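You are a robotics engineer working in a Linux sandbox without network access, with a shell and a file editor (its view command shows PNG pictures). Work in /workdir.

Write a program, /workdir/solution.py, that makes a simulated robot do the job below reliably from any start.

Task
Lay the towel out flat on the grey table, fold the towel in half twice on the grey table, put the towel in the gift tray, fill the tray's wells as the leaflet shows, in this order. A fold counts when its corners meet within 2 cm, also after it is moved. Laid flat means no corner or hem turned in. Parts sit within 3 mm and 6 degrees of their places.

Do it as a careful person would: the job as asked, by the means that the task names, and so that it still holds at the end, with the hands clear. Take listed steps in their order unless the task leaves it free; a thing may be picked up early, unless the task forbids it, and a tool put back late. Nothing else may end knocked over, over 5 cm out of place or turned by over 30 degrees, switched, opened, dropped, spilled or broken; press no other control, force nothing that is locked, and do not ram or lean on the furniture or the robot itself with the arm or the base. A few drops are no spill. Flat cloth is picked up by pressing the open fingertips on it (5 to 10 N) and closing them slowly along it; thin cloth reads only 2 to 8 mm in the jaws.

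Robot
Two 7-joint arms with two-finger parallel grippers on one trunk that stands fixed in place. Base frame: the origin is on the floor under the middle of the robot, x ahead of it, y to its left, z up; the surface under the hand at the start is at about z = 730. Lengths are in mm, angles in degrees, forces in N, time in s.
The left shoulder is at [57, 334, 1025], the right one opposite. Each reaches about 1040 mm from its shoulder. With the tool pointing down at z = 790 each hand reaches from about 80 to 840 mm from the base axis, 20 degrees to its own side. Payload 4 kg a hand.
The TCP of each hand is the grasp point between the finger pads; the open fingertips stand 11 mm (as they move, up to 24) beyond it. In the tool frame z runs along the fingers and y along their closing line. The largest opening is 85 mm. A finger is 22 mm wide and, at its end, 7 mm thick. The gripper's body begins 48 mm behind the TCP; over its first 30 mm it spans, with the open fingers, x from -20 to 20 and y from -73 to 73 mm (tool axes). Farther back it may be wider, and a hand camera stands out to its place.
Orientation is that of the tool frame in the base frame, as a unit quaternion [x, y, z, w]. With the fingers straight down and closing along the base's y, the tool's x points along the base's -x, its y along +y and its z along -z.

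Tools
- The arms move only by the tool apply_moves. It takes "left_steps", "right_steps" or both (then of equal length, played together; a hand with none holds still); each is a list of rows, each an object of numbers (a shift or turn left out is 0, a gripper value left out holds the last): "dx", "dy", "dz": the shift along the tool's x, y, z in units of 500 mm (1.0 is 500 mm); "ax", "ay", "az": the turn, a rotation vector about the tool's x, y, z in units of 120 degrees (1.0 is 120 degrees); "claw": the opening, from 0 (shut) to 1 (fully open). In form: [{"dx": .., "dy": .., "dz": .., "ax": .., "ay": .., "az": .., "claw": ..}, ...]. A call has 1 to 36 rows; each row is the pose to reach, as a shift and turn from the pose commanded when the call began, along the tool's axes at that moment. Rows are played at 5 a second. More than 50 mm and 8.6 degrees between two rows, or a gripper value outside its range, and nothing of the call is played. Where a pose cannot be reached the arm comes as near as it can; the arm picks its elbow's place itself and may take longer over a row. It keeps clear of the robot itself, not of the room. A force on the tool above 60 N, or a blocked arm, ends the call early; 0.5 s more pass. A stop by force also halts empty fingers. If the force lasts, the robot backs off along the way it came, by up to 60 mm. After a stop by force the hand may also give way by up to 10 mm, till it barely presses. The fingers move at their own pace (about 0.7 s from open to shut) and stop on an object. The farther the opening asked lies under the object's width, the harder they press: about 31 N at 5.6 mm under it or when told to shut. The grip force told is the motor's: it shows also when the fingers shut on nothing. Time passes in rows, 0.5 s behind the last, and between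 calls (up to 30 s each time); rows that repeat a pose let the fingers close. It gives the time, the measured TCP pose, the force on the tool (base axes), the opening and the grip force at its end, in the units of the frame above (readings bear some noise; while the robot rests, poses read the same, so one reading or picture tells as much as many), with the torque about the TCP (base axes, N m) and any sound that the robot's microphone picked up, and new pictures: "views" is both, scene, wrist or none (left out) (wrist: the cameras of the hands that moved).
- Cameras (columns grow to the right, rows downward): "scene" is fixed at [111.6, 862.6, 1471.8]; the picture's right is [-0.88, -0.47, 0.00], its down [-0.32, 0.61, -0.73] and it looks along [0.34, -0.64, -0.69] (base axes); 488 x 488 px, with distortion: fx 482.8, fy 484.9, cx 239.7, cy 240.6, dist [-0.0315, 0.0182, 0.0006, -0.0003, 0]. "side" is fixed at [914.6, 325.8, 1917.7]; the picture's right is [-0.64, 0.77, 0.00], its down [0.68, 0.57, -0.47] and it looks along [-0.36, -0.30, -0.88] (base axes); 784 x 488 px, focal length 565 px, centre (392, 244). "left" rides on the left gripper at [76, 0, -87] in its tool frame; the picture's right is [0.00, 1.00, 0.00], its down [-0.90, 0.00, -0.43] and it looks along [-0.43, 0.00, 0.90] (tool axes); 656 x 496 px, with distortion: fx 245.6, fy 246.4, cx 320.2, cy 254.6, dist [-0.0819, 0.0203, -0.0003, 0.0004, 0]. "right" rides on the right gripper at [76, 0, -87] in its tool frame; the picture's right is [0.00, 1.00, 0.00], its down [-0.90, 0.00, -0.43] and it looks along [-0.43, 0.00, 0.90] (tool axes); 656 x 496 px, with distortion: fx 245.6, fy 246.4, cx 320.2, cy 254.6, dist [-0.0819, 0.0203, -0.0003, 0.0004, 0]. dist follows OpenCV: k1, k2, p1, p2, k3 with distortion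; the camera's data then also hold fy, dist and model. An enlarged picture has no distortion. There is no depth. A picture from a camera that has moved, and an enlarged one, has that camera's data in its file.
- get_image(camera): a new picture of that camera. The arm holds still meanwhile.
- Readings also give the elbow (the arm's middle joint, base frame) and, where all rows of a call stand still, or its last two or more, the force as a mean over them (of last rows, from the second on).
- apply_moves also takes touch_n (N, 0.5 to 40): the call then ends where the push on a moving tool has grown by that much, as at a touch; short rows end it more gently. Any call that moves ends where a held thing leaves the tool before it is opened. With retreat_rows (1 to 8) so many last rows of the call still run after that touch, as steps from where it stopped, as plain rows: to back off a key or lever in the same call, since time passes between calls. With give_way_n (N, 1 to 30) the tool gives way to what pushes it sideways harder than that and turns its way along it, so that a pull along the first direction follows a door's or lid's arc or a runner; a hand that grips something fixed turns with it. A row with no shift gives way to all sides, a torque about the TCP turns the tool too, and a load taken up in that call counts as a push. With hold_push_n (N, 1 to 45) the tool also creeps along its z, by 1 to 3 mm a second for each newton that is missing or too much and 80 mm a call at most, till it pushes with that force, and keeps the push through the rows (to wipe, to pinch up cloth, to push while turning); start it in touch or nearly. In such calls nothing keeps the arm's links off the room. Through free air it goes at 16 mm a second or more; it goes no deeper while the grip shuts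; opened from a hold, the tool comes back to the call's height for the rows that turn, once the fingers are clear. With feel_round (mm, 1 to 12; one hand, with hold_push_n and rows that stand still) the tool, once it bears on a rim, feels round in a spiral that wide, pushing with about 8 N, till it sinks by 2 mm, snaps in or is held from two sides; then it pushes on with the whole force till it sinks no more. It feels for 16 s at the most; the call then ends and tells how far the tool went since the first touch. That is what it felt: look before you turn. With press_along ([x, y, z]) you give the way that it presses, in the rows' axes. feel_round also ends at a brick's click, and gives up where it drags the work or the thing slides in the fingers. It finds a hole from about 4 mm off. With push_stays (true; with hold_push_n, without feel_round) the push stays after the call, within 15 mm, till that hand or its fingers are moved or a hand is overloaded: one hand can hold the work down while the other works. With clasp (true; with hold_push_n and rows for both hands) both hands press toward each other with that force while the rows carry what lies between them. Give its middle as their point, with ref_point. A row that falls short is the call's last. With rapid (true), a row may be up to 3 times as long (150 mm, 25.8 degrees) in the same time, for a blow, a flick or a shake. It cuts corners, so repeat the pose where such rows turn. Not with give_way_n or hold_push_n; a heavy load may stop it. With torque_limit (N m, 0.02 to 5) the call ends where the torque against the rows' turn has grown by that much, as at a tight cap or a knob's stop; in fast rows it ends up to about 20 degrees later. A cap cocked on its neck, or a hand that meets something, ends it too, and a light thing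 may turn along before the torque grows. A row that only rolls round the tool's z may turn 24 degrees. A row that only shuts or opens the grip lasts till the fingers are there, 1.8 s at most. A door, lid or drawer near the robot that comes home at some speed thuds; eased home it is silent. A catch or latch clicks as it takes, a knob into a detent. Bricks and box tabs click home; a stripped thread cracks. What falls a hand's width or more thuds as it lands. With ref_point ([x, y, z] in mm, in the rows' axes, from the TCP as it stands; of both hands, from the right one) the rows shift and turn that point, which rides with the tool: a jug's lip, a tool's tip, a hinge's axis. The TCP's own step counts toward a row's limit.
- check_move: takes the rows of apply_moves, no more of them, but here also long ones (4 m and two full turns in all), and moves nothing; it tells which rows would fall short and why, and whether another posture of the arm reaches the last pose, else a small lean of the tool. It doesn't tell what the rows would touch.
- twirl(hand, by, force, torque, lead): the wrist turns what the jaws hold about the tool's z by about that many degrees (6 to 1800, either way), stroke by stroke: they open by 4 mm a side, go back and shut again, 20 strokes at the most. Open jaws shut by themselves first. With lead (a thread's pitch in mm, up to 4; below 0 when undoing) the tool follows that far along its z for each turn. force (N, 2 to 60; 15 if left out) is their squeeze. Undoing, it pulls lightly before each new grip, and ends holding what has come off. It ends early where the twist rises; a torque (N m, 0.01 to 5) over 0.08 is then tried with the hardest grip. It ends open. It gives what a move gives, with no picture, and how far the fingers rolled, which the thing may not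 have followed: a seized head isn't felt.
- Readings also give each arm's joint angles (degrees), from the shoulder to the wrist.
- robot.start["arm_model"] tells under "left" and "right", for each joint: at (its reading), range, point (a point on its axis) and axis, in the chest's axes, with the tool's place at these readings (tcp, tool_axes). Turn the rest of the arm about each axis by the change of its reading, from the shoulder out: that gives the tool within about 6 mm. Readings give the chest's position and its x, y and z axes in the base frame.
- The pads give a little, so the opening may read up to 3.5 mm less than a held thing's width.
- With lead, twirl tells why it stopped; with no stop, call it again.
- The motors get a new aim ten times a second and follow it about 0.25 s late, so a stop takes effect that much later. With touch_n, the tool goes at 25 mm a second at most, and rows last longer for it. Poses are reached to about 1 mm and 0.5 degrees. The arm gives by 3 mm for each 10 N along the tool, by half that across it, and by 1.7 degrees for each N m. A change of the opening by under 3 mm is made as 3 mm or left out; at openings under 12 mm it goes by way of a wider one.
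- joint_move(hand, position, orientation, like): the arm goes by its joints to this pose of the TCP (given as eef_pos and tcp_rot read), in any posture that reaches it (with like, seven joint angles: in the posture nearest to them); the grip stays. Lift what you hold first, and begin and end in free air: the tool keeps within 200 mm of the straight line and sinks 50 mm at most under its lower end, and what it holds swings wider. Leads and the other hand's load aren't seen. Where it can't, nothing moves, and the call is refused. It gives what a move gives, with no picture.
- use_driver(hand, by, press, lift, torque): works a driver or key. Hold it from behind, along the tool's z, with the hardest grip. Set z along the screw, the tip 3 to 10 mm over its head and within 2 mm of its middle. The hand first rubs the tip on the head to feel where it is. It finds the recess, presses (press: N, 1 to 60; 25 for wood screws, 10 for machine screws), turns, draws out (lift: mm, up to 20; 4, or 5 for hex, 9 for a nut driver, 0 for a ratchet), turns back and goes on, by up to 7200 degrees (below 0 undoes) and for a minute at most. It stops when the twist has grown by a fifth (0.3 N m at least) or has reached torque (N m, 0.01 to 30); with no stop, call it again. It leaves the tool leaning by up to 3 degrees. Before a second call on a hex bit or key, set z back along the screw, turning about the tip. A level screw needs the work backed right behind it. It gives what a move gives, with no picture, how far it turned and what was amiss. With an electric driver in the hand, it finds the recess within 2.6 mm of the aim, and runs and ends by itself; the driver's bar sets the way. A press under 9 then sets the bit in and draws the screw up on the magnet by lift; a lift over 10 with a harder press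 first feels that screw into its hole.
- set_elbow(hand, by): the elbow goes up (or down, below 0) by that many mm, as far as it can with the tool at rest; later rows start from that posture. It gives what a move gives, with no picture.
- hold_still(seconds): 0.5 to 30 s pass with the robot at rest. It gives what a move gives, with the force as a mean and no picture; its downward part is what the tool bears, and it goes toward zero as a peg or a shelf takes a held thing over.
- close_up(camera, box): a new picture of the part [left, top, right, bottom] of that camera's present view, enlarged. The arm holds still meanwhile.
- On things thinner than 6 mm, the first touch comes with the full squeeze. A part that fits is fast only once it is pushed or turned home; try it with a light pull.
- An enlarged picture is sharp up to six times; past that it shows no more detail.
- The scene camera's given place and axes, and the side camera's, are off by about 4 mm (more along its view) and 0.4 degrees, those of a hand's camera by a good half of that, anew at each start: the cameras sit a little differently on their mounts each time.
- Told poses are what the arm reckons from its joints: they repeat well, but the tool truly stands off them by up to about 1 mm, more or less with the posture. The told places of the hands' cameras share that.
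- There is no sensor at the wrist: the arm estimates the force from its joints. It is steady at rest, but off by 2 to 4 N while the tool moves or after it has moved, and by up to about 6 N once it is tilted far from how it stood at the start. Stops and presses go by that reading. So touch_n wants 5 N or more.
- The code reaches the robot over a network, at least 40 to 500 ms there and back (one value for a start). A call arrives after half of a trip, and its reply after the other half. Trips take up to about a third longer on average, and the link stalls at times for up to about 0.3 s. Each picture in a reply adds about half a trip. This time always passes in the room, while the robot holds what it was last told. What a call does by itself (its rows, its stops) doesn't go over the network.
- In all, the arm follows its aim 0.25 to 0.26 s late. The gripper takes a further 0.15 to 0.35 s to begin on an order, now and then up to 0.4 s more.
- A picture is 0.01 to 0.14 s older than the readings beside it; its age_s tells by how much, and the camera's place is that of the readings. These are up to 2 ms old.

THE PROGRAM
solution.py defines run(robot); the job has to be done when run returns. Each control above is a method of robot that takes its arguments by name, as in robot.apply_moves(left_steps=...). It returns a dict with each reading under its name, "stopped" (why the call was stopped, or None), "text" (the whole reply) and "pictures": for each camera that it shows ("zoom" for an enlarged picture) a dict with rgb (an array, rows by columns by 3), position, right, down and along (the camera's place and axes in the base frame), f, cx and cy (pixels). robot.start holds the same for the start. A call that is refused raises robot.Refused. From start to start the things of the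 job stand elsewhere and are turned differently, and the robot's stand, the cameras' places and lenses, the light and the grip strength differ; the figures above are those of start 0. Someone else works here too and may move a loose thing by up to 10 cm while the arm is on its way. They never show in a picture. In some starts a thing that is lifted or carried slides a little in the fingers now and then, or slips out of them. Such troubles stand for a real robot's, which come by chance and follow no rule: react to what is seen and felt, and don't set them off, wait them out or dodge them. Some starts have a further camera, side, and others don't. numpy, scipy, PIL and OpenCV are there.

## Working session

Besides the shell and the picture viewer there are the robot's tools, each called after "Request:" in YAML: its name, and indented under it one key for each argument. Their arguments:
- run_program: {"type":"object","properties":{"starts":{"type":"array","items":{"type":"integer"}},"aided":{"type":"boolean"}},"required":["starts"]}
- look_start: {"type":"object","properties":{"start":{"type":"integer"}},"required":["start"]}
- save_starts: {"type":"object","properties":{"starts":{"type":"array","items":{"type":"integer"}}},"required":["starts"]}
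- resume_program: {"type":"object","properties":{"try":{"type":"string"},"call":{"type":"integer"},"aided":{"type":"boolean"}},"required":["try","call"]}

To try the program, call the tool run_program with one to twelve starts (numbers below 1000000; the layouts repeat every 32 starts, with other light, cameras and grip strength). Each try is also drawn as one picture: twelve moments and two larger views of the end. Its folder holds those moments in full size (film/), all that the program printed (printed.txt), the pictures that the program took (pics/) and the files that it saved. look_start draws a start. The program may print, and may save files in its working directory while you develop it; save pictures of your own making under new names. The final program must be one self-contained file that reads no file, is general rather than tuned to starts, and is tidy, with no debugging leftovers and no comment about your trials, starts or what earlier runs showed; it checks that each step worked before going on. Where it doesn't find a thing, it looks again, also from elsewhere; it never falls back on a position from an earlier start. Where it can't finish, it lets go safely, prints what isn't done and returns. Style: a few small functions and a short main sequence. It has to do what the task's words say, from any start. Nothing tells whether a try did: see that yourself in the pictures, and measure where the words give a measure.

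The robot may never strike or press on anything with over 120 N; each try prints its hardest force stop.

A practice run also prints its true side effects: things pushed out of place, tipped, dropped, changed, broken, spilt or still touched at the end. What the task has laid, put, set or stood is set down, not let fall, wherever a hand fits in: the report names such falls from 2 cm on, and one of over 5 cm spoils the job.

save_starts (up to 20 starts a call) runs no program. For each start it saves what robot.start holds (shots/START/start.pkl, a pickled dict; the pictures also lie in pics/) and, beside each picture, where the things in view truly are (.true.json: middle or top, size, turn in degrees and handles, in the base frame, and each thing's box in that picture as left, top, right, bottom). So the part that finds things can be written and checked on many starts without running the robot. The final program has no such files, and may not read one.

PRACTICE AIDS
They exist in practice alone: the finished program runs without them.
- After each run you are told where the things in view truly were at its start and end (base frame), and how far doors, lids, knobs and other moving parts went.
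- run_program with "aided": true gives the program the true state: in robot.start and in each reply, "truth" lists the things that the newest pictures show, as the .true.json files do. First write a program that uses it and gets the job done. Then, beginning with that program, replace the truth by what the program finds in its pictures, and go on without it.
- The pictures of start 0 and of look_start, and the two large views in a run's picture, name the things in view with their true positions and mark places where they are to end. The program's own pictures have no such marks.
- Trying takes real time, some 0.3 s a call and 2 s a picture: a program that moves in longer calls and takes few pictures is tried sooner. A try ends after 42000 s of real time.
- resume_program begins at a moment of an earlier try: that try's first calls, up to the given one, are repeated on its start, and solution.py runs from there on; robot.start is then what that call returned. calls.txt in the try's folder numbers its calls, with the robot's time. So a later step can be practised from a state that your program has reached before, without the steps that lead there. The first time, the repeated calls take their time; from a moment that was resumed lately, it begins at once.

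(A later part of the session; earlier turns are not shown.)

```bash
cd /workdir; ls; ls dev src runs | head -150; wc -l src/*.py; cat dev/build.sh
```

```text
dev
pics
runs
shots
solution.py
src
start0
dev:
base.py
build.sh
cn.py
cn2.py
cn3.py
cn_034.pkl
cn_049.pkl
cur.py
dbg.py
e1.py
e2.py
e3.py
e4.py
e5.py
hm.pkl
hm.py
hm2.py
hm3.py
kin.py
lg.sh
m.png
m1.png
m2.png
mont.py
sh.sh
sol.py
src_before_B
summ.py
summ.txt
summ2.py
t1.py
t2.py
t3.py
t4.py
t5.py
t6.py
t7.py
t8.py
t9.py
tm.py
x1.py
x10.py
x11.py
x12.py
x13.py
x14.py
x15.py
x16.py
x17.py
x2.py
x3.py
x4.py
x5.py
x6.py
x7.py
x8.py
x9.py
xh.py
y1.py
y2.py
yh.py

runs:
003_start0
004_start0
004_start6
005_start0
006_start0
006_start32
007_start0
008_start0
009_start0
010_start0
011_start0
012_start0
013_start0
014_start0
015_start0
016_start1
016_start11
016_start12
016_start13
016_start15
016_start17
016_start2
016_start23
016_start27
016_start3
016_start6
016_start8
017_start1
017_start11
017_start12
017_start17
017_start19
017_start2
018_start1
018_start12
018_start17
018_start19
018_start2
018_start4
019_start1
020_start1
021_start1
022_start1
023_start1
024_start1
025_start1
026_start1
026_start11
026_start12
026_start17
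026_start19
026_start2
027_start12
028_start11
028_start12
028_start17
028_start19
028_start2
028_start9
029_start17
030_start17
031_start1
032_start1
033_start1
034_start11
034_start12
034_start17
034_start19
034_start2
034_start9
035_start11
036_start11
037_start11
038_start11
039_start11
040_start11
041_start11
042_start11
043_start11
044_start11
045_start11
046_start19
047_start19
048_start19
049_start0
049_start11
  325 src/a_core.py
  118 src/b_site.py
  397 src/c_cloth.py
  143 src/d_seeparts.py
  289 src/e_parts.py
   36 src/f_main.py
 1308 total
#!/bin/bash
# build.sh main.py [nodebug]
cd /workdir; cat src/a_core.py src/b_site.py src/c_cloth.py src/d_seeparts.py src/e_parts.py $1 > solution.py
[ -z "$2" ] && cat dev/dbg.py >> solution.py
python3 -c "import ast;ast.parse(open('solution.py').read())"
```

```bash
cd /workdir; cat src/a_core.py; cat src/f_main.py
```

```text
"""Lays the towel out, folds it twice, puts it in the gift tray and fills the tray's wells.

Lengths are in mm and angles in degrees, in the base frame. A pose is the array
[x, y, z, yaw, lean along x, lean along y] of a hand whose fingers point down; its
place is that of the shut fingertips.
"""
import itertools

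import cv2
import numpy as np
from scipy import ndimage, optimize
from scipy.spatial.transform import Rotation

BOTH = ("left", "right")
OTHER = {"left": "right", "right": "left"}
SIDE = {"left": 1, "right": -1}
SHOULDER = {"left": np.array([57, 334, 1025]), "right": np.array([57, -334, 1025])}
REACH = (265, 722)           # from the shoulder to the wrist's middle
UPPER_ARM, FOREARM, WRIST_BEND = 420, 314, 113
TIP = 24.5                   # from the TCP to the shut fingertips
WRIST = 310 + TIP            # from the wrist's middle to the shut fingertips
CAMERA = (76, 87 + TIP)      # a hand's camera stands this far beside and behind them
FINGER = ((13, (41, 52), 100), (15, (41, 72), 62), (21, (41, 76), 45))   # half width, y span, z from the camera
ELBOW_UP = [0, 20, 0, 80, 0, 80, 0]
TABLE = 730
X, Y = np.array([1., 0.]), np.array([0., 1.])


class Failed(Exception):
    """A step did not work out."""


# ---------------------------------------------------------------- geometry

def unit(v):
    return np.asarray(v, float) / max(np.linalg.norm(v), 1e-9)


def length(v):
    return np.linalg.norm(v, axis=-1)


def heading(angle):
    return np.array([np.cos(np.radians(angle)), np.sin(np.radians(angle))])


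def bearing(v):
    return np.degrees(np.arctan2(v[1], v[0]))


def across(v):
    return np.array([-v[1], v[0]])


def turning(angle):
    return np.array([heading(angle), heading(angle + 90)]).T


def nearest(angle, to, period=360):
    """The angle, less whole periods, that is nearest to another."""
    return to + (angle - to + period / 2) % period - period / 2


def pose(xy, z, yaw=0., lean=(0., 0.)):
    return np.array([xy[0], xy[1], z, yaw, lean[0], lean[1]], float)


def shifted(p, xy=(0, 0), z=0):
    return p + pose(xy, z)


def leaning(lean):
    return Rotation.from_rotvec([lean[1], -lean[0], 0], degrees=True)


def axes(p):
    """The tool's x, y and z at a pose, as columns."""
    turn = leaning(p[4:]) * Rotation.from_euler("z", p[3], degrees=True)
    return turn.as_matrix() @ np.diag([-1., 1., -1.])


def reaches(hand, p):
    """Whether the arm gets to a pose with its elbow up and its wrist not bent to the limit."""
    wrist = p[:3] - WRIST * axes(p)[:, 2] - SHOULDER[hand]
    out, far = length(wrist[:2]), length(wrist)
    if out < REACH[0] or far > REACH[1]:
        return False
    slope = np.arctan2(wrist[2], out) - np.arccos((FOREARM ** 2 + far ** 2 - UPPER_ARM ** 2) / (2 * FOREARM * far))
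    return np.append(np.cos(slope) * unit(wrist[:2]), np.sin(slope)) @ axes(p)[:, 2] > np.cos(np.radians(WRIST_BEND))


def in_reach(hand, p, way=None):
    """The pose, leaning no more than the arm needs to get there (along a given way, or radially)."""
    way = unit(p[:2] - SHOULDER[hand][:2]) if way is None else way
    leans = (p + pose((0, 0), 0, 0, way * angle) for angle in sorted(range(-44, 45, 2), key=abs))
    return next((q for q in leans if reaches(hand, q)), p)


def easy_yaw(hand, xy):
    """The yaw in the middle of the wrist's range, with the camera facing away from the shoulder."""
    return bearing(np.subtract(xy[:2], SHOULDER[hand][:2])) + 180 * SIDE[hand]


def maximise(score, start, step):
    options = {"initial_simplex": np.vstack([start, start + step * np.eye(len(start))]), "xatol": .02, "maxfev": 400}
    return optimize.minimize(lambda v: -score(v), start, method="Nelder-Mead", options=options).x


# ---------------------------------------------------------------- pictures

def project(cam, points):
    """Pixels of points in a picture."""
    v = np.asarray(points, float) - cam["position"]
    depth = np.maximum(v @ cam["along"], 1)
    x, y = v @ cam["right"] / depth, v @ cam["down"] / depth
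    k1, k2 = cam.get("dist", (0, 0))[:2]
    r2 = x * x + y * y
    gain = 1 + k1 * r2 + k2 * r2 * r2
    return np.stack([cam["cx"] + cam["f"] * gain * x, cam["cy"] + cam.get("fy", cam["f"]) * gain * y], -1)


def shades(cam, image, xy, z):
    """Values of an image made from a picture, at places on a level plane."""
    pixel = project(cam, np.column_stack([xy, np.broadcast_to(z, len(xy))]))
    return ndimage.map_coordinates(image, pixel.T[::-1], order=1, mode="nearest")


def past_fingers(cam):
    """The pixels of a hand's picture that its open fingers leave free."""
    free = np.ones(cam["rgb"].shape[:2], np.uint8)
    tool = np.array([[0, -.9, -.43], [1, 0, 0], [0, -.43, .9]]) @ [cam["right"], cam["down"], cam["along"]]
    for side in (1, -1):
        finger = [(x * half - CAMERA[0], y * side, z) for half, ys, z in FINGER for x in (1, -1) for y in ys]
        cv2.fillConvexPoly(free, cv2.convexHull(project(cam, cam["position"] + finger @ tool).astype(np.int32)), 0)
    return free


class Plan:
    """A picture as seen from straight above on a level plane; columns run along x, rows along y."""

    def __init__(self, cam, low, high, z, scale=1.):
        self.cam, self.low, self.z, self.scale = cam, np.asarray(low, float), z, scale
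        x, y = np.meshgrid(*(np.arange(a, b, 1 / scale) for a, b in zip(low, high)))
        self.xy = np.dstack([x, y])
        pixel = project(cam, np.dstack([x, y, np.full_like(x, z)])).astype(np.float32)
        self.rgb = cv2.remap(cam["rgb"], pixel, None, cv2.INTER_LINEAR, borderMode=cv2.BORDER_REPLICATE)
        self.seen = cv2.remap(past_fingers(cam), pixel, None, cv2.INTER_NEAREST) > 0

    def places(self, pixels):
        return self.low + np.reshape(pixels, (-1, 2)) / self.scale

    def shows_whole(self, patch):
        return not (morph(np.pad(patch, 1), cv2.MORPH_DILATE, 2) & ~np.pad(self.seen, 1)).any()

    def at(self, image, xy):
        """Values of an image of this plan at places."""
        pixel = (np.asarray(xy) - self.low) * self.scale
        return ndimage.map_coordinates(image.astype(np.float32), [pixel[..., 1], pixel[..., 0]], order=1)


def tints(rgb, grey=None):
    """Log brightness, and the log of red and blue over green, all against the table's grey."""
    r, g, b = np.moveaxis(np.log(blurred(rgb, .8) + 6), -1, 0)
    maps = np.array([g, r - g, b - g])
    if grey is None:
        grey = (abs(maps[1]) < .3) & (abs(maps[2]) < .3) & (g > np.log(50))
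    return maps - np.median(maps[:, grey], axis=1)[:, None, None]


def blurred(image, sigma):
    return cv2.GaussianBlur(image.astype(np.float32), (0, 0), sigma)


def disc(radius):
    return cv2.getStructuringElement(cv2.MORPH_ELLIPSE, (2 * int(radius) + 1,) * 2)


def morph(image, operation, radius):
    if image.dtype == bool:
        return cv2.morphologyEx(image.astype(np.uint8), operation, disc(radius)) > 0
    return cv2.morphologyEx(image, operation, disc(radius))


def blobs(mask, least=1):
    """The connected patches of a mask, largest first."""
    count, labels, stats, _ = cv2.connectedComponentsWithStats(mask.astype(np.uint8))
    order = sorted(range(1, count), key=lambda i: -stats[i, cv2.CC_STAT_AREA])
    return [labels == i for i in order[:12] if stats[i, cv2.CC_STAT_AREA] >= least]


def outline(mask):
    found, _ = cv2.findContours(mask.astype(np.uint8), cv2.RETR_EXTERNAL, cv2.CHAIN_APPROX_NONE)
    return max(found, key=cv2.contourArea)[:, 0]


# ---------------------------------------------------------------- the robot

class Hands:
    """Moves the two hands through poses and takes pictures with their cameras."""

    def __init__(self, robot):
        self.robot, self.now = robot, robot.start
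        self.aim, self.lens = {}, {}
        for hand in BOTH:
            wrist_turn = SIDE[hand] * self.now[hand + "_joint angles"][6]
            self.aim[hand] = self.measured(hand, easy_yaw(hand, self.now[hand + "_eef_pos"]) - wrist_turn)

    def untwist(self):
        """Brings arms whose shoulders have wound backward into the usual posture."""
        for hand in BOTH:
            swing, bend = self.now[hand + "_joint angles"][:2]
            if bend < 0 or abs(swing) > 110:
                self.lift([hand], max(1, TABLE + 340 - self.aim[hand][2]))
                place = [400, float(np.clip(self.aim[hand][1] * SIDE[hand], 300, 650) * SIDE[hand]), TABLE + 380]
                try:
                    self.now = self.robot.joint_move(hand=hand, position=place, orientation=[1, 0, 0, 0], like=ELBOW_UP)
                except self.robot.Refused as refusal:
                    print(f"The {hand} arm keeps its posture: {refusal}")
                self.aim[hand] = self.measured(hand, 180 * SIDE[hand])

    def measured(self, hand, near_yaw):
        turn = Rotation.from_quat(self.now[hand + "_tcp_rot"])
        z = turn.apply([0, 0, 1])
        lean = unit(z[:2]) * np.degrees(np.arccos(np.clip(-z[2], -1, 1)))
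        yaw = bearing((leaning(lean).inv() * turn).apply([-1, 0, 0]))
        return np.array([*(self.now[hand + "_eef_pos"] + TIP * z), nearest(yaw, near_yaw), *lean])

    def width(self, hand):
        return self.now[hand + "_width"]

    def force(self, hand):
        return np.array(self.now[hand + "_contact_force"])

    def move(self, ways, step=45, claw=None, wait=0, **options):
        """Leads hands through their lists of poses in step; returns why they stopped early, or None."""
        ways = {hand: np.vstack([self.aim[hand], way]) for hand, way in ways.items()}
        rows = {hand: [] for hand in ways}
        for k in range(1, max(map(len, ways.values()), default=0)):
            legs = [way[k] - way[k - 1] for way in ways.values()]
            count = max(max(length(d[:3]) / step, length(d[3:]) / 8) for d in legs)
            for hand, way in ways.items():
                rows[hand] += list(np.linspace(way[k - 1], way[k], max(1, int(np.ceil(count))) + 1)[1:])
        rows = {hand: part + part[-1:] * wait for hand, part in rows.items()}
        for first in range(0, max(map(len, rows.values()), default=0), 36):
            stopped = self.play({hand: part[first:first + 36] for hand, part in rows.items()}, claw, options)
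            if stopped:
                return stopped

    def play(self, rows, claw, options):
        steps = {hand + "_steps": [self.row(hand, p, opening) for p, opening in zip(part, np.broadcast_to(claw, len(part)))]
                 for hand, part in rows.items()}
        self.now = self.robot.apply_moves(**steps, **options)
        reached = {hand: self.measured(hand, (self.aim[hand][3] + part[-1][3]) / 2) for hand, part in rows.items()}
        off = [reached[hand] - part[-1] for hand, part in rows.items()]
        short = any(length(d[:3]) > 12 or length(d[3:]) > 4 for d in off)
        astray = self.now["stopped"] or short or "hold_push_n" in options
        self.aim.update(reached if astray else {hand: part[-1] for hand, part in rows.items()})
        return self.now["stopped"] or ("fell short" if short else None)

    def row(self, hand, p, claw):
        frame = axes(self.aim[hand])
        shift = frame.T @ (p[:3] - self.aim[hand][:3] - TIP * (axes(p) - frame)[:, 2]) / 500
        turn = Rotation.from_matrix(frame.T @ axes(p)).as_rotvec(degrees=True) / 120
        row = dict(zip(("dx", "dy", "dz", "ax", "ay", "az"), map(float, [*shift, *turn])))
        return row if claw is None else {**row, "claw": min(1., float(claw) / 85)}

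    def grip(self, which, claw):
        """Opens or shuts the fingers and waits till they stand still."""
        self.move({hand: self.aim[hand] for hand in which}, claw=claw, wait=3)
        for _ in range(3):
            before = [self.width(hand) for hand in which]
            if all(abs(width - claw) < 4 for width in before):
                return
            self.move({hand: self.aim[hand] for hand in which})
            if np.allclose(before, [self.width(hand) for hand in which], atol=.5):
                return

    def lift(self, which, by, **options):
        return self.move({hand: in_reach(hand, shifted(self.aim[hand], z=by)) for hand in which}, **options)

    def out_of_way(self, hand, y):
        """The goal, if it needs one, that takes the other hand clear of a hand at this y."""
        other = OTHER[hand]
        aside = in_reach(other, pose((380, y + 420 * SIDE[other]), TABLE + 290, 180 * SIDE[other]))
        return {other: aside} if (self.aim[other][1] - y) * SIDE[other] < 380 else {}

    def travel(self, goals, height=TABLE + 110, claw=None):
        """Up to a safe height, over to the goals and down to them; a hand with no goal stands aside."""
        if len(goals) == 1:
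            (hand, goal), = goals.items()
            goals = {**goals, **self.out_of_way(hand, goal[1])}
        ways = {}
        for hand, goal in goals.items():
            start = self.aim[hand]
            ways[hand] = [in_reach(hand, shifted(start, z=max(0, height - start[2]))),
                          in_reach(hand, shifted(goal, z=max(0, height - goal[2]))), goal]
        return self.move(ways, claw=claw)

    def look(self, hand, low, high, height, z=TABLE, turn=0):
        """An enlarged picture of a rectangle from a camera this high above the table."""
        self.untwist()
        yaw = 180 * SIDE[hand] + turn
        xy = np.add(low, high) / 2 + (CAMERA[0] - .15 * height) * heading(yaw)
        self.travel({hand: in_reach(hand, pose(xy, TABLE + height - CAMERA[1], yaw))}, claw=85)
        return self.zoom(hand, low, high, z)

    def picture(self, hand):
        cam = self.robot.get_image(camera=hand)["pictures"][hand]
        self.lens[hand] = cam, self.measured(hand, 0)
        return cam

    def zoom(self, hand, low, high, z):
        """An enlarged picture of a level rectangle."""
        if hand not in self.lens:
            self.picture(hand)
        cam, then = self.lens[hand]
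        here = self.measured(hand, 0)
        corners = np.array([[x, y, z] for x in (low[0], high[0]) for y in (low[1], high[1])])
        pixels = project(cam, (corners - here[:3]) @ axes(here) @ axes(then).T + then[:3])
        size = np.array(cam["rgb"].shape[1::-1])
        half = size * min(.5, max(np.ptp(pixels, axis=0) / size) / 2)
        middle = np.clip((pixels.min(0) + pixels.max(0)) / 2, half, size - half)
        box = [int(v) for v in (*(middle - half), *(middle + half))]
        return self.robot.close_up(camera=hand, box=box)["pictures"]["zoom"]

# ---------------------------------------------------------------- the job

def pack_towel(hands, site):
    """Lays the towel flat, folds it twice and puts it in the tray, beginning anew where a step went wrong."""
    for _ in range(5):
        lay_flat(hands, site)
        if fold_twice(hands, site):
            if to_tray(hands, site):
                return
            out_of_tray(hands, site)
        set_down(hands, site)
        shake_out(hands, site, see_towel(hands, site))
    raise Failed("the towel would not lie flat, fold evenly and stay so in the tray")


def hands_clear(hands):
    """Lowers what a hand still holds till it touches, lets go and lifts both hands."""
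    for hand in BOTH:
        if hands.now[hand + "_gripper_force"] > 5 and hands.width(hand) > 1:
            hands.move({hand: shifted(hands.aim[hand], z=TABLE + 10 - hands.aim[hand][2])}, step=5, touch_n=5)
            let_go(hands, [hand], hands.width(hand) + 25)
        hands.lift([hand], max(1, TABLE + 200 - hands.aim[hand][2]))


def run(robot):
    hands = Hands(robot)
    steps = {"making room": clear_room, "folding and packing the towel": pack_towel, "filling the wells": fill_wells}
    try:
        site = Site(hands)
        for name in list(steps):
            steps[name](hands, site)
            del steps[name]
        print("Done: the folded towel is in the gift tray and the six wells are filled.")
    except (Failed, robot.Refused) as trouble:
        print(f"Not done: {', '.join(steps)} ({trouble}).")
    hands_clear(hands)
```

```bash
cd /workdir; cat src/c_cloth.py
```

```text
# ---------------------------------------------------------------- seeing the towel

TOWEL = np.array([293, 410])
CORNERS = np.array([[-1, -1], [1, -1], [1, 1], [-1, 1]])


class Towel:
    """The towel's outline on a level plane."""

    def __init__(self, cam, low, high, z=TABLE + 3):
        self.plan = Plan(cam, low, high, z)
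        maps = tints(self.plan.rgb)
        self.teal = morph((maps[1] < -.3) & (maps[2] > -.25) & self.plan.seen, cv2.MORPH_OPEN, 1)
        bodies = blobs(morph(self.teal, cv2.MORPH_CLOSE, 11), 3000)
        self.mask = None
        if bodies:
            self.trace(bodies[0], maps)

    def trace(self, body, maps):
        """Adds the pale stripes and hems to the teal body."""
        around = morph(body, cv2.MORPH_DILATE, 30)
        table = ~morph(body, cv2.MORPH_DILATE, 12) & (abs(maps[1:]) < .2).all(0)
        _, red, blue = (image - blurred(image * table, 20) / (blurred(table, 20) + 1e-6) for image in maps)
        narrow = morph(maps[0], cv2.MORPH_TOPHAT, 12)
        stripes = (narrow > .13) & (maps[0] > .12) | (narrow - blue > .17) & (blue < -.05) & (narrow > .03)
        mask = around & ((red < -.17) & (blue > -.25) | stripes & (blue > -.35) & (red < .15))
        mask = morph(morph(mask, cv2.MORPH_CLOSE, 3), cv2.MORPH_OPEN, 2) | morph(body, cv2.MORPH_ERODE, 4)
        self.body, self.mask = body, ndimage.binary_fill_holes(blobs(mask)[0])
        self.ring = self.plan.places(outline(self.mask))
        self.middle = self.plan.xy[self.mask].mean(0)
        self.share = self.mask.sum() / TOWEL.prod()
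        dy, dx = np.gradient(blurred(self.teal, 1.5))
        ways = (dx + 1j * dy) ** 2 * morph(self.mask, cv2.MORPH_ERODE, 5)
        self.grain = [blurred(part, 7) for part in (ways.real, ways.imag, abs(ways))]

    def spot(self, site, tip, along, depth):
        """Where to pinch close to a tip so that both fingers, closing across a way, bear on cloth."""
        grid = np.dstack(np.meshgrid(np.arange(-34, 35), np.arange(-34, 35)))
        patch = (abs(grid @ along) < 13) & (abs(grid @ across(along)) < 31)
        cover = cv2.filter2D(self.mask.astype(np.float32), -1, patch / patch.sum())
        x, y = np.moveaxis(self.plan.xy, -1, 0)
        free = self.mask & (x > site.near + 15) & (x < site.far) & (y > site.right + 28 + 22 * abs(along[0]))
        merit = cover - .008 * abs(length(self.plan.xy - tip) - depth) + 9 * free
        return self.plan.xy.reshape(-1, 2)[merit.argmax()]

    def tips(self):
        return cv2.approxPolyDP(cv2.convexHull(self.ring.astype(np.float32)), 5, True)[:, 0].astype(float)

    def hem_share(self, tips):
        """How much of the line between two tips the stripes meet squarely, as they do a long hem that lies on top."""
        along = unit(tips[1] - tips[0])
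        band = np.linspace(*tips, 40)[:, None] + np.outer(np.arange(-24, 25, 6), across(along))
        real, imag, total = (self.plan.at(image, band) for image in self.grain)
        return (((real - 1j * imag) * (along @ (1, 1j)) ** 2).real > .75 * total + .001).any(1).mean()

    def corners(self):
        """Where the sides of a four-sided outline meet, from the near right corner on by the far right one."""
        frame = turning(nearest(cv2.minAreaRect(self.ring.astype(np.float32))[2], 0, 90))
        corners = []
        for signs in CORNERS:
            local = self.ring @ frame * signs
            away, lines = local.max(0) - local, []
            for k in (0, 1):
                side = (away[:, k] > np.maximum(away[:, 1 - k], 15)) & (away[:, k] < 100) & (away[:, 1 - k] < 70)
                lines.append(cv2.fitLine(self.ring[side].astype(np.float32), cv2.DIST_L1, 0, .01, .01).reshape(2, 2)
                             if side.sum() > 10 else np.array([frame[:, k], self.middle]))
            normals = np.array([across(way) for way, _ in lines])
            corners.append(np.linalg.lstsq(normals, [n @ line[1] for n, line in zip(normals, lines)], rcond=None)[0])
        return np.array(corners)

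    def is_oblong(self, size, under, over):
        """Whether the outline has four sharp corners and sides of about these lengths."""
        corners = self.corners()
        excess = length(corners - np.roll(corners, -1, 0)) - np.tile(size, 2)
        blunt = max(length(self.ring - corner).min() for corner in corners)
        return -under < excess.min() and excess.max() < over and blunt < 12


def see_towel(hands, site, height=430, turn=0):
    """The towel on the table, looked for farther afield if it is not where it is worked on."""
    for wider, aside in ((0, 0), (90, 0), (90, 220)):
        low, high = (site.near - 20, site.right - 30 + aside), (site.far + 30 + wider, site.right + 550 + aside)
        towel = Towel(hands.look("left" if low[1] > -275 else "right", low, high, height, turn=turn), low, high)
        if towel.mask is not None:
            return towel
    raise Failed("the towel was not found on the table")


def exact_corners(hands, site):
    """The towel's corners as seen with the hand turned both ways, which evens out how its camera is mounted."""
    return np.mean([see_towel(hands, site, 480, turn).corners() for turn in (-90, 90)], axis=0)


def best_tips(towel, side):
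    """The two tips that likeliest end a long hem, rather on a given side, and how much of that hem shows.

    Where no hem shows, they are the tips farthest apart.
    """
    pairs = [np.array(tips) for tips in itertools.combinations(towel.tips(), 2)]
    spans = np.array([length(first - second) for first, second in pairs])
    shown = np.array([towel.hem_share(tips) for tips in pairs]) * (spans > 240)
    sides = (np.mean(pairs, axis=1) - towel.middle) @ side
    k = np.argmax(np.minimum(shown, .8) - abs(spans - 405) / 400 + sides / 3000 - (shown < .4))
    return (pairs[k], shown[k]) if shown[k] >= .4 else (pairs[spans.argmax()], 0)


# ---------------------------------------------------------------- handling the towel

def on_cloth(hand, xy, up, yaw, lean=(0, 0)):
    """The pose with both fingertips this far above the table; it leans only across their closing line."""
    p = in_reach(hand, pose(xy, TABLE + up, yaw, lean), heading(yaw))
    return shifted(p, z=6 * np.sin(np.radians(length(p[4:]))))


def pair_of(first, second, up, bound_for=None):
    """Poses for the hands at two places, closing across the line between them; close together, they keep back to back."""
    out, y = unit(first - second), (first + (second if bound_for is None else bound_for))[1]
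    if (out[1] if abs(out[1]) > .35 else out[0] * y) < 0:
        first, second, out = second, first, -out
    span, poses = length(first - second), {}
    for hand, xy, way in (("left", first, -out), ("right", second, out)):
        easy = easy_yaw(hand, xy)
        yaw = nearest(bearing(way), easy)
        if span > 240 or abs(yaw - easy) > 165:
            yaw = nearest(yaw, easy + (nearest(bearing(out), 90) - 90) / 2, 180)
        poses[hand] = on_cloth(hand, xy, up, yaw, 7 * way * (span < 170))
    return poses


def holding(hands):
    return [hand for hand in BOTH if 1 < hands.width(hand) < 15]


def closing(spot, openings, scoop):
    """Poses that keep the fingertips on the cloth as they shut; to scoop along a way, one finger rests at the spot."""
    for k, opening in enumerate(openings):
        short = np.hypot(57, 5.5) - np.sqrt(57 ** 2 - (opening / 2 - 5.5) ** 2)     # parted fingers reach less far
        tilt = min(3.5 / (opening + 7), .17) * length(scoop)
        shift = -scoop * opening / 2 if scoop.any() else k % 2 * 1.5 * heading(spot[3])
        yield spot + pose(shift, -short - tilt * opening / 2, 0, np.degrees(tilt) * scoop)


def pinch(hands, spots, opening=48, scoop=0 * X, again=False):
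    """Presses the fingertips on the cloth and shuts them slowly; returns whether all these hands hold it."""
    openings = np.linspace(opening, 0, opening // 4 + 1)
    ways = {hand: list(closing(spot, openings, scoop)) for hand, spot in spots.items()}
    if again:
        hands.lift(spots, 8)
        hands.move({hand: hands.aim[hand] for hand in spots}, claw=opening, wait=2)
    elif hands.travel({hand: shifted(way[0], z=45) for hand, way in ways.items()}, claw=opening):
        return False
    ups = (3, 0) if again else (22, 8, 3, 0)
    if hands.move({hand: [shifted(way[0], z=up) for up in ups] for hand, way in ways.items()}, step=25, wait=1):
        return False
    hands.play({hand: way[1:] for hand, way in ways.items()}, openings[1:], {})
    hands.grip(spots, 0)
    return set(spots) <= set(holding(hands))


def let_go(hands, which, opening=40):
    hands.move({hand: hands.aim[hand] for hand in which}, claw=opening)
    hands.lift([hand for hand in which if hands.aim[hand][2] < TABLE + 200], 70, step=25)


def take_tips(hands, site, towel, tips):
    for depth, up in ((0, -1.5), (35, -3)):
        spots = pair_of(*(towel.spot(site, tip, unit(tips[0] - tips[1]), depth) for tip in tips), up)
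        if length(spots["left"][:2] - spots["right"][:2]) < 120 or not all(map(reaches, BOTH, spots.values())):
            return False
        if pinch(hands, spots):
            return True
        let_go(hands, BOTH)
    return False


def gap_of(hands):
    return hands.aim["left"][:2] - hands.aim["right"][:2]


def lead(hands, path, step=25, rigid=False):
    """Leads both hands along (middle, height, gap from the right hand to the left one, lean).

    Led rigidly, they keep their leans along the gap.
    """
    ways, before = {hand: [] for hand in BOTH}, unit(gap_of(hands))
    for (middle, up, gap, lean), hand in itertools.product(path, BOTH):
        yaw = hands.aim[hand][3] + nearest(bearing(gap) - bearing(before), 0)
        own = hands.aim[hand][4:] @ before if rigid else -7 * SIDE[hand] * (length(gap) < 170)
        p = pose(middle + SIDE[hand] * gap / 2, TABLE + up, yaw, lean + own * unit(gap))
        ways[hand].append(in_reach(hand, in_reach(hand, p, across(unit(gap)))))
    return hands.move(ways, step=step)


def hang_up(hands, site):
    """Lifts the towel clear of the table, with the hands side by side."""
    gap, middle = gap_of(hands), (hands.aim["left"][:2] + hands.aim["right"][:2]) / 2
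    turn = nearest(90 - bearing(gap), 0)
    return lead(hands, [(middle + t * (site.middle - middle), 100 + 250 * t, turning(t * turn) @ gap, 0 * X)
                        for t in (0, .33, .67, 1)], 35)


def stretch(hands, most):
    """Parts the hands step by step till the cloth begins to pull."""
    pulls = []
    while length(gap_of(hands)) < most and len(holding(hands)) == 2:
        if hands.move({hand: shifted(hands.aim[hand], 6 * SIDE[hand] * Y) for hand in BOTH}, wait=1):
            return
        pulls.append((hands.force("right") - hands.force("left"))[1] / 2)
        D.pulls.append('%d:%.1f'%(length(gap_of(hands)),pulls[-1]))
        if pulls[-1] > np.median(pulls) + 2.5:
            return


def lay_down(hands, site, to_edge):
    """Draws the hanging towel out on the table; the hem that hangs over the near edge cannot stay turned in."""
    gap = gap_of(hands)
    y = max(site.middle[1], min(site.right + 50 + gap[1] / 2, 345))
    if to_edge:
        path = ((340, 315, 0, 0), (340, 305, 0, 0), (340, 304, 0, 0), (330, 295, 0, 0), (240, 255, 0, 0), (150, 175, 0, 0),
                (15, 25, 0, -12), (-10, 14, 0, -15))
    else:
        path = ((-25, 320, 0, 0), (-25, 240, 0, 0), (-25, 235, 0, 0), (70, 215, 0, 0), (283, 15, 0, 0), (303, 3, 40, 0))
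    return lead(hands, [(np.array([site.near + x, y]), up, gap - slack * Y, lean * X) for x, up, slack, lean in path], 30)


def trail(hands, site, hand):
    """Lets the towel hang from one hand and lays it down, so that the corner that hung lowest comes to lie bare."""
    way, yaw = -SIDE[hand] * Y, nearest(90, easy_yaw(hand, site.middle), 180)
    path = [in_reach(hand, pose(site.middle + on * way, TABLE + up, yaw))
            for on, up in ((-230, 490), (-215, 420), (-140, 330), (150, 20), (170, 3))]
    let_go(hands, [OTHER[hand]])
    hands.travel({hand: hands.aim[hand], **hands.out_of_way(hand, path[-1][1])})
    hands.move({hand: path}, step=30)


def set_down(hands, site):
    """Lets go of the towel, lowering it onto the free table first if it hangs."""
    held = holding(hands)
    if any(hands.aim[hand][1] < site.right + 20 for hand in held):
        hands.lift(held, 80, step=20)
        by = site.right + 60 - min(hands.aim[hand][1] for hand in held)
        hands.move({hand: in_reach(hand, pose(hands.aim[hand][:2] + by * Y, *hands.aim[hand][2:4])) for hand in held}, step=20)
    if any(hands.aim[hand][2] > TABLE + 20 for hand in held):
        hands.move({hand: in_reach(hand, pose(np.maximum(hands.aim[hand][:2], (site.near + 60, site.right + 40)),
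                                              TABLE + 12, hands.aim[hand][3])) for hand in held}, step=20)
    let_go(hands, BOTH)


def shake_out(hands, site, towel):
    """Takes as few layers as it can at the near left tip and lets the others fall open."""
    tip = max(towel.tips(), key=lambda tip: tip[1] - 2 * tip[0])
    xy = towel.spot(site, tip, Y, 0)
    hand = "left" if xy[1] > -200 else "right"
    for up in (6, 3.5, 1, -2):
        if pinch(hands, {hand: on_cloth(hand, xy, up, nearest(90, easy_yaw(hand, xy), 180))}):
            trail(hands, site, hand)
            break
    set_down(hands, site)


def spread(hands, site, towel, tips, whole_hem):
    """Lifts the towel by two tips, draws them apart and lays it down."""
    if not take_tips(hands, site, towel, tips):
        return shake_out(hands, site, see_towel(hands, site))
    to_edge = whole_hem and (towel.middle - tips[0]) @ across(gap_of(hands)) < 0
    if not hang_up(hands, site):
        stretch(hands, length(gap_of(hands)) + 5 if whole_hem else 445)
    if len(holding(hands)) == 2 and not lay_down(hands, site, to_edge):
        return let_go(hands, BOTH)
    if holding(hands):
        trail(hands, site, min(holding(hands), key=hands.width))
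    set_down(hands, site)


def draw_in(hands, site, towel):
    """Slides a towel that hangs over the near edge onto the table, pressing on its far corners."""
    inner = towel.plan.xy[morph(towel.mask, cv2.MORPH_ERODE, 24)]
    spots = np.array([inner[np.argmax(inner @ (1, side))] for side in (.8, -.8)])
    if length(spots[0] - spots[1]) < 150:
        spots = towel.middle + np.array([75 * Y, -75 * Y])
    goals = spots + np.outer(np.clip(site.far - 42 - spots[:, 0], 5, 140), X)
    path = [pair_of(*xy, up) for xy, up in ((spots, 30), (spots, 15), (spots, 5), (spots, -2), (goals, -2), (goals, 15))]
    hands.travel(path[0], TABLE + 60, claw=30)
    hands.move({hand: [step[hand] for step in path[1:]] for hand in BOTH}, step=15)


def on_table(hands, site):
    """A view of the towel, after drawing in what hangs over the near edge."""
    towel = see_towel(hands, site)
    for _ in range(2):
        if towel.ring[:, 0].min() < site.near + 8 and towel.ring[:, 0].max() < site.far - 25:
            draw_in(hands, site, towel)
            towel = see_towel(hands, site)
    return towel


def lay_flat(hands, site):
    """Spreads the towel pass by pass, and shakes it out where that leads nowhere."""
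    blind = nearly = 0
    for _ in range(40):
        towel = on_table(hands, site)
        if towel.is_oblong(TOWEL, 9, 20):
            return
        tips, shown = best_tips(towel, X if nearly == 2 else -X)
        blind, nearly = 0 if shown else blind + 1, nearly + (towel.share > .85)
        if blind > 2 or nearly > 4:
            shake_out(hands, site, towel)
            blind = nearly = 0
        else:
            spread(hands, site, towel, tips, shown > .7 and towel.share > .6 and length(tips[0] - tips[1]) > 350)
    raise Failed("the towel would not lie flat")


def fold(hands, spots, way, goal, drop, run_up):
    """Lifts the towel, pinched on its middle line, and draws the hanging halves out along a way, the crease to a goal."""
    gap, middle = 1.01 * gap_of(hands), (spots["left"][:2] + spots["right"][:2]) / 2
    square = length(gap) * (Y if way[0] else X * np.sign(gap[0]))
    turn = nearest(bearing(square) - bearing(gap), 0)
    path = [(middle, drop / 2 + 18, gap)] + [(middle, drop + 22, turning(t * turn) @ gap) for t in (0, .33, .67, 1)]
    path += [(goal - way * back, up, square) for back, up in (
        (run_up, drop + 15), (run_up, drop + 14), (run_up, drop + 13), (run_up - 20, drop - 10),
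        (run_up - 100, drop - 55), (20, 25), (0, 9))]
    if lead(hands, [(*step, 0 * X) for step in path], rigid=True) or len(holding(hands)) < 2:
        return False
    shares = np.array([.25, .5, .75, 1, 1, 1])
    hands.play({hand: [shifted(hands.aim[hand], 18 * t * way) for t in shares] for hand in BOTH}, 4 + 32 * shares, {})
    hands.lift(BOTH, 70, step=20)
    return True


def middle_line(corners):
    """Two places just inside the near and the far hem, halfway along them."""
    ends = (corners[[0, 1]] + corners[[3, 2]]) / 2
    return ends + np.outer((15, -14), unit(ends[1] - ends[0]))


def fold_twice(hands, site):
    """Folds the flat towel across its length, then across its width; returns whether both folds came out even."""
    spots = pair_of(*middle_line(exact_corners(hands, site)), -.5)
    if not (pinch(hands, spots) and fold(hands, spots, X, np.array([site.far - 65, site.right + 190]), 205, 270)
            and see_towel(hands, site).is_oblong(TOWEL[::-1] / (2, 1), 9, 14)):
        return False
    spots = pair_of(*middle_line(exact_corners(hands, site)), -1.5)
    return (pinch(hands, spots) and pinch(hands, spots, 44, again=True)
            and fold(hands, spots, -Y, np.array([site.near + 150, site.right + 95]), 125, 215)
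            and see_towel(hands, site).is_oblong(TOWEL[::-1] / 2, 9, 15))


def to_tray(hands, site):
    """Scoops up the folded towel's last crease, lifts it over the rim and draws it out in the tray."""
    site.measure_tray(hands, 0)
    near, far = see_towel(hands, site).corners()[:2]
    along, goal = unit(far - near), site.in_tray(BED + (-15, -10))
    inward = across(along)
    spots = pair_of(near + 16 * along + 56 * inward, far - 14 * along + 56 * inward, .5, goal)
    if pinch(hands, spots, 68, inward):
        middle, gap = (spots["left"][:2] + spots["right"][:2]) / 2, gap_of(hands)
        gap = length(gap) * np.sign(gap[0]) * heading(site.tray[2])
        lifting = [(middle + back * Y, up, gap, 0 * X) for back, up in ((20, 80), (50, 140))]
        landing = [(goal + back * Y, up, gap, 0 * X) for back, up in ((130, 140), (115, 105), (60, 60), (15, 30), (0, 19))]
        if not (lead(hands, lifting, rigid=True) or lead(hands, landing, 15, rigid=True)):
            hands.move({hand: hands.aim[hand] for hand in BOTH}, claw=70, wait=2)
            hands.lift(BOTH, 90, step=20)
    set_down(hands, site)
    return lies_in_tray(hands, site)


def towel_at_tray(hands, site):
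    middle = site.in_tray(BED)
    return Towel(hands.look("right", middle - 180, middle + 180, 330), middle - 180, middle + 180, TRAY_FLOOR + 8)


def lies_in_tray(hands, site):
    towel = towel_at_tray(hands, site)
    if towel.mask is None:
        return False
    body = site.from_tray(towel.plan.xy[towel.body]) - BED
    sides = np.sort(cv2.minAreaRect(body.astype(np.float32))[1])
    D.sides = sides, abs(body).max(0)
    return (abs(body).max(0) < (142, 120)).all() and (sides > (130, 168)).all() and (sides < (172, 228)).all()


def out_of_tray(hands, site):
    """Lifts a towel that lies badly in the tray, or on its rim, back onto the table."""
    towel = towel_at_tray(hands, site)
    if towel.mask is not None:
        places = towel.plan.xy[morph(towel.body, cv2.MORPH_ERODE, 8)]
        places = places[(abs(site.from_tray(places) - BED) < (95, 85)).all(-1)]
        if len(places):
            xy = places[places[:, 1].argmax()]
            if any(pinch(hands, {"right": on_cloth("right", xy, up, -90)}) for up in (10, 6)):
                hands.lift(["right"], 300, step=25)
                trail(hands, site, "right")
            set_down(hands, site)
            site.measure_tray(hands, 0)
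```

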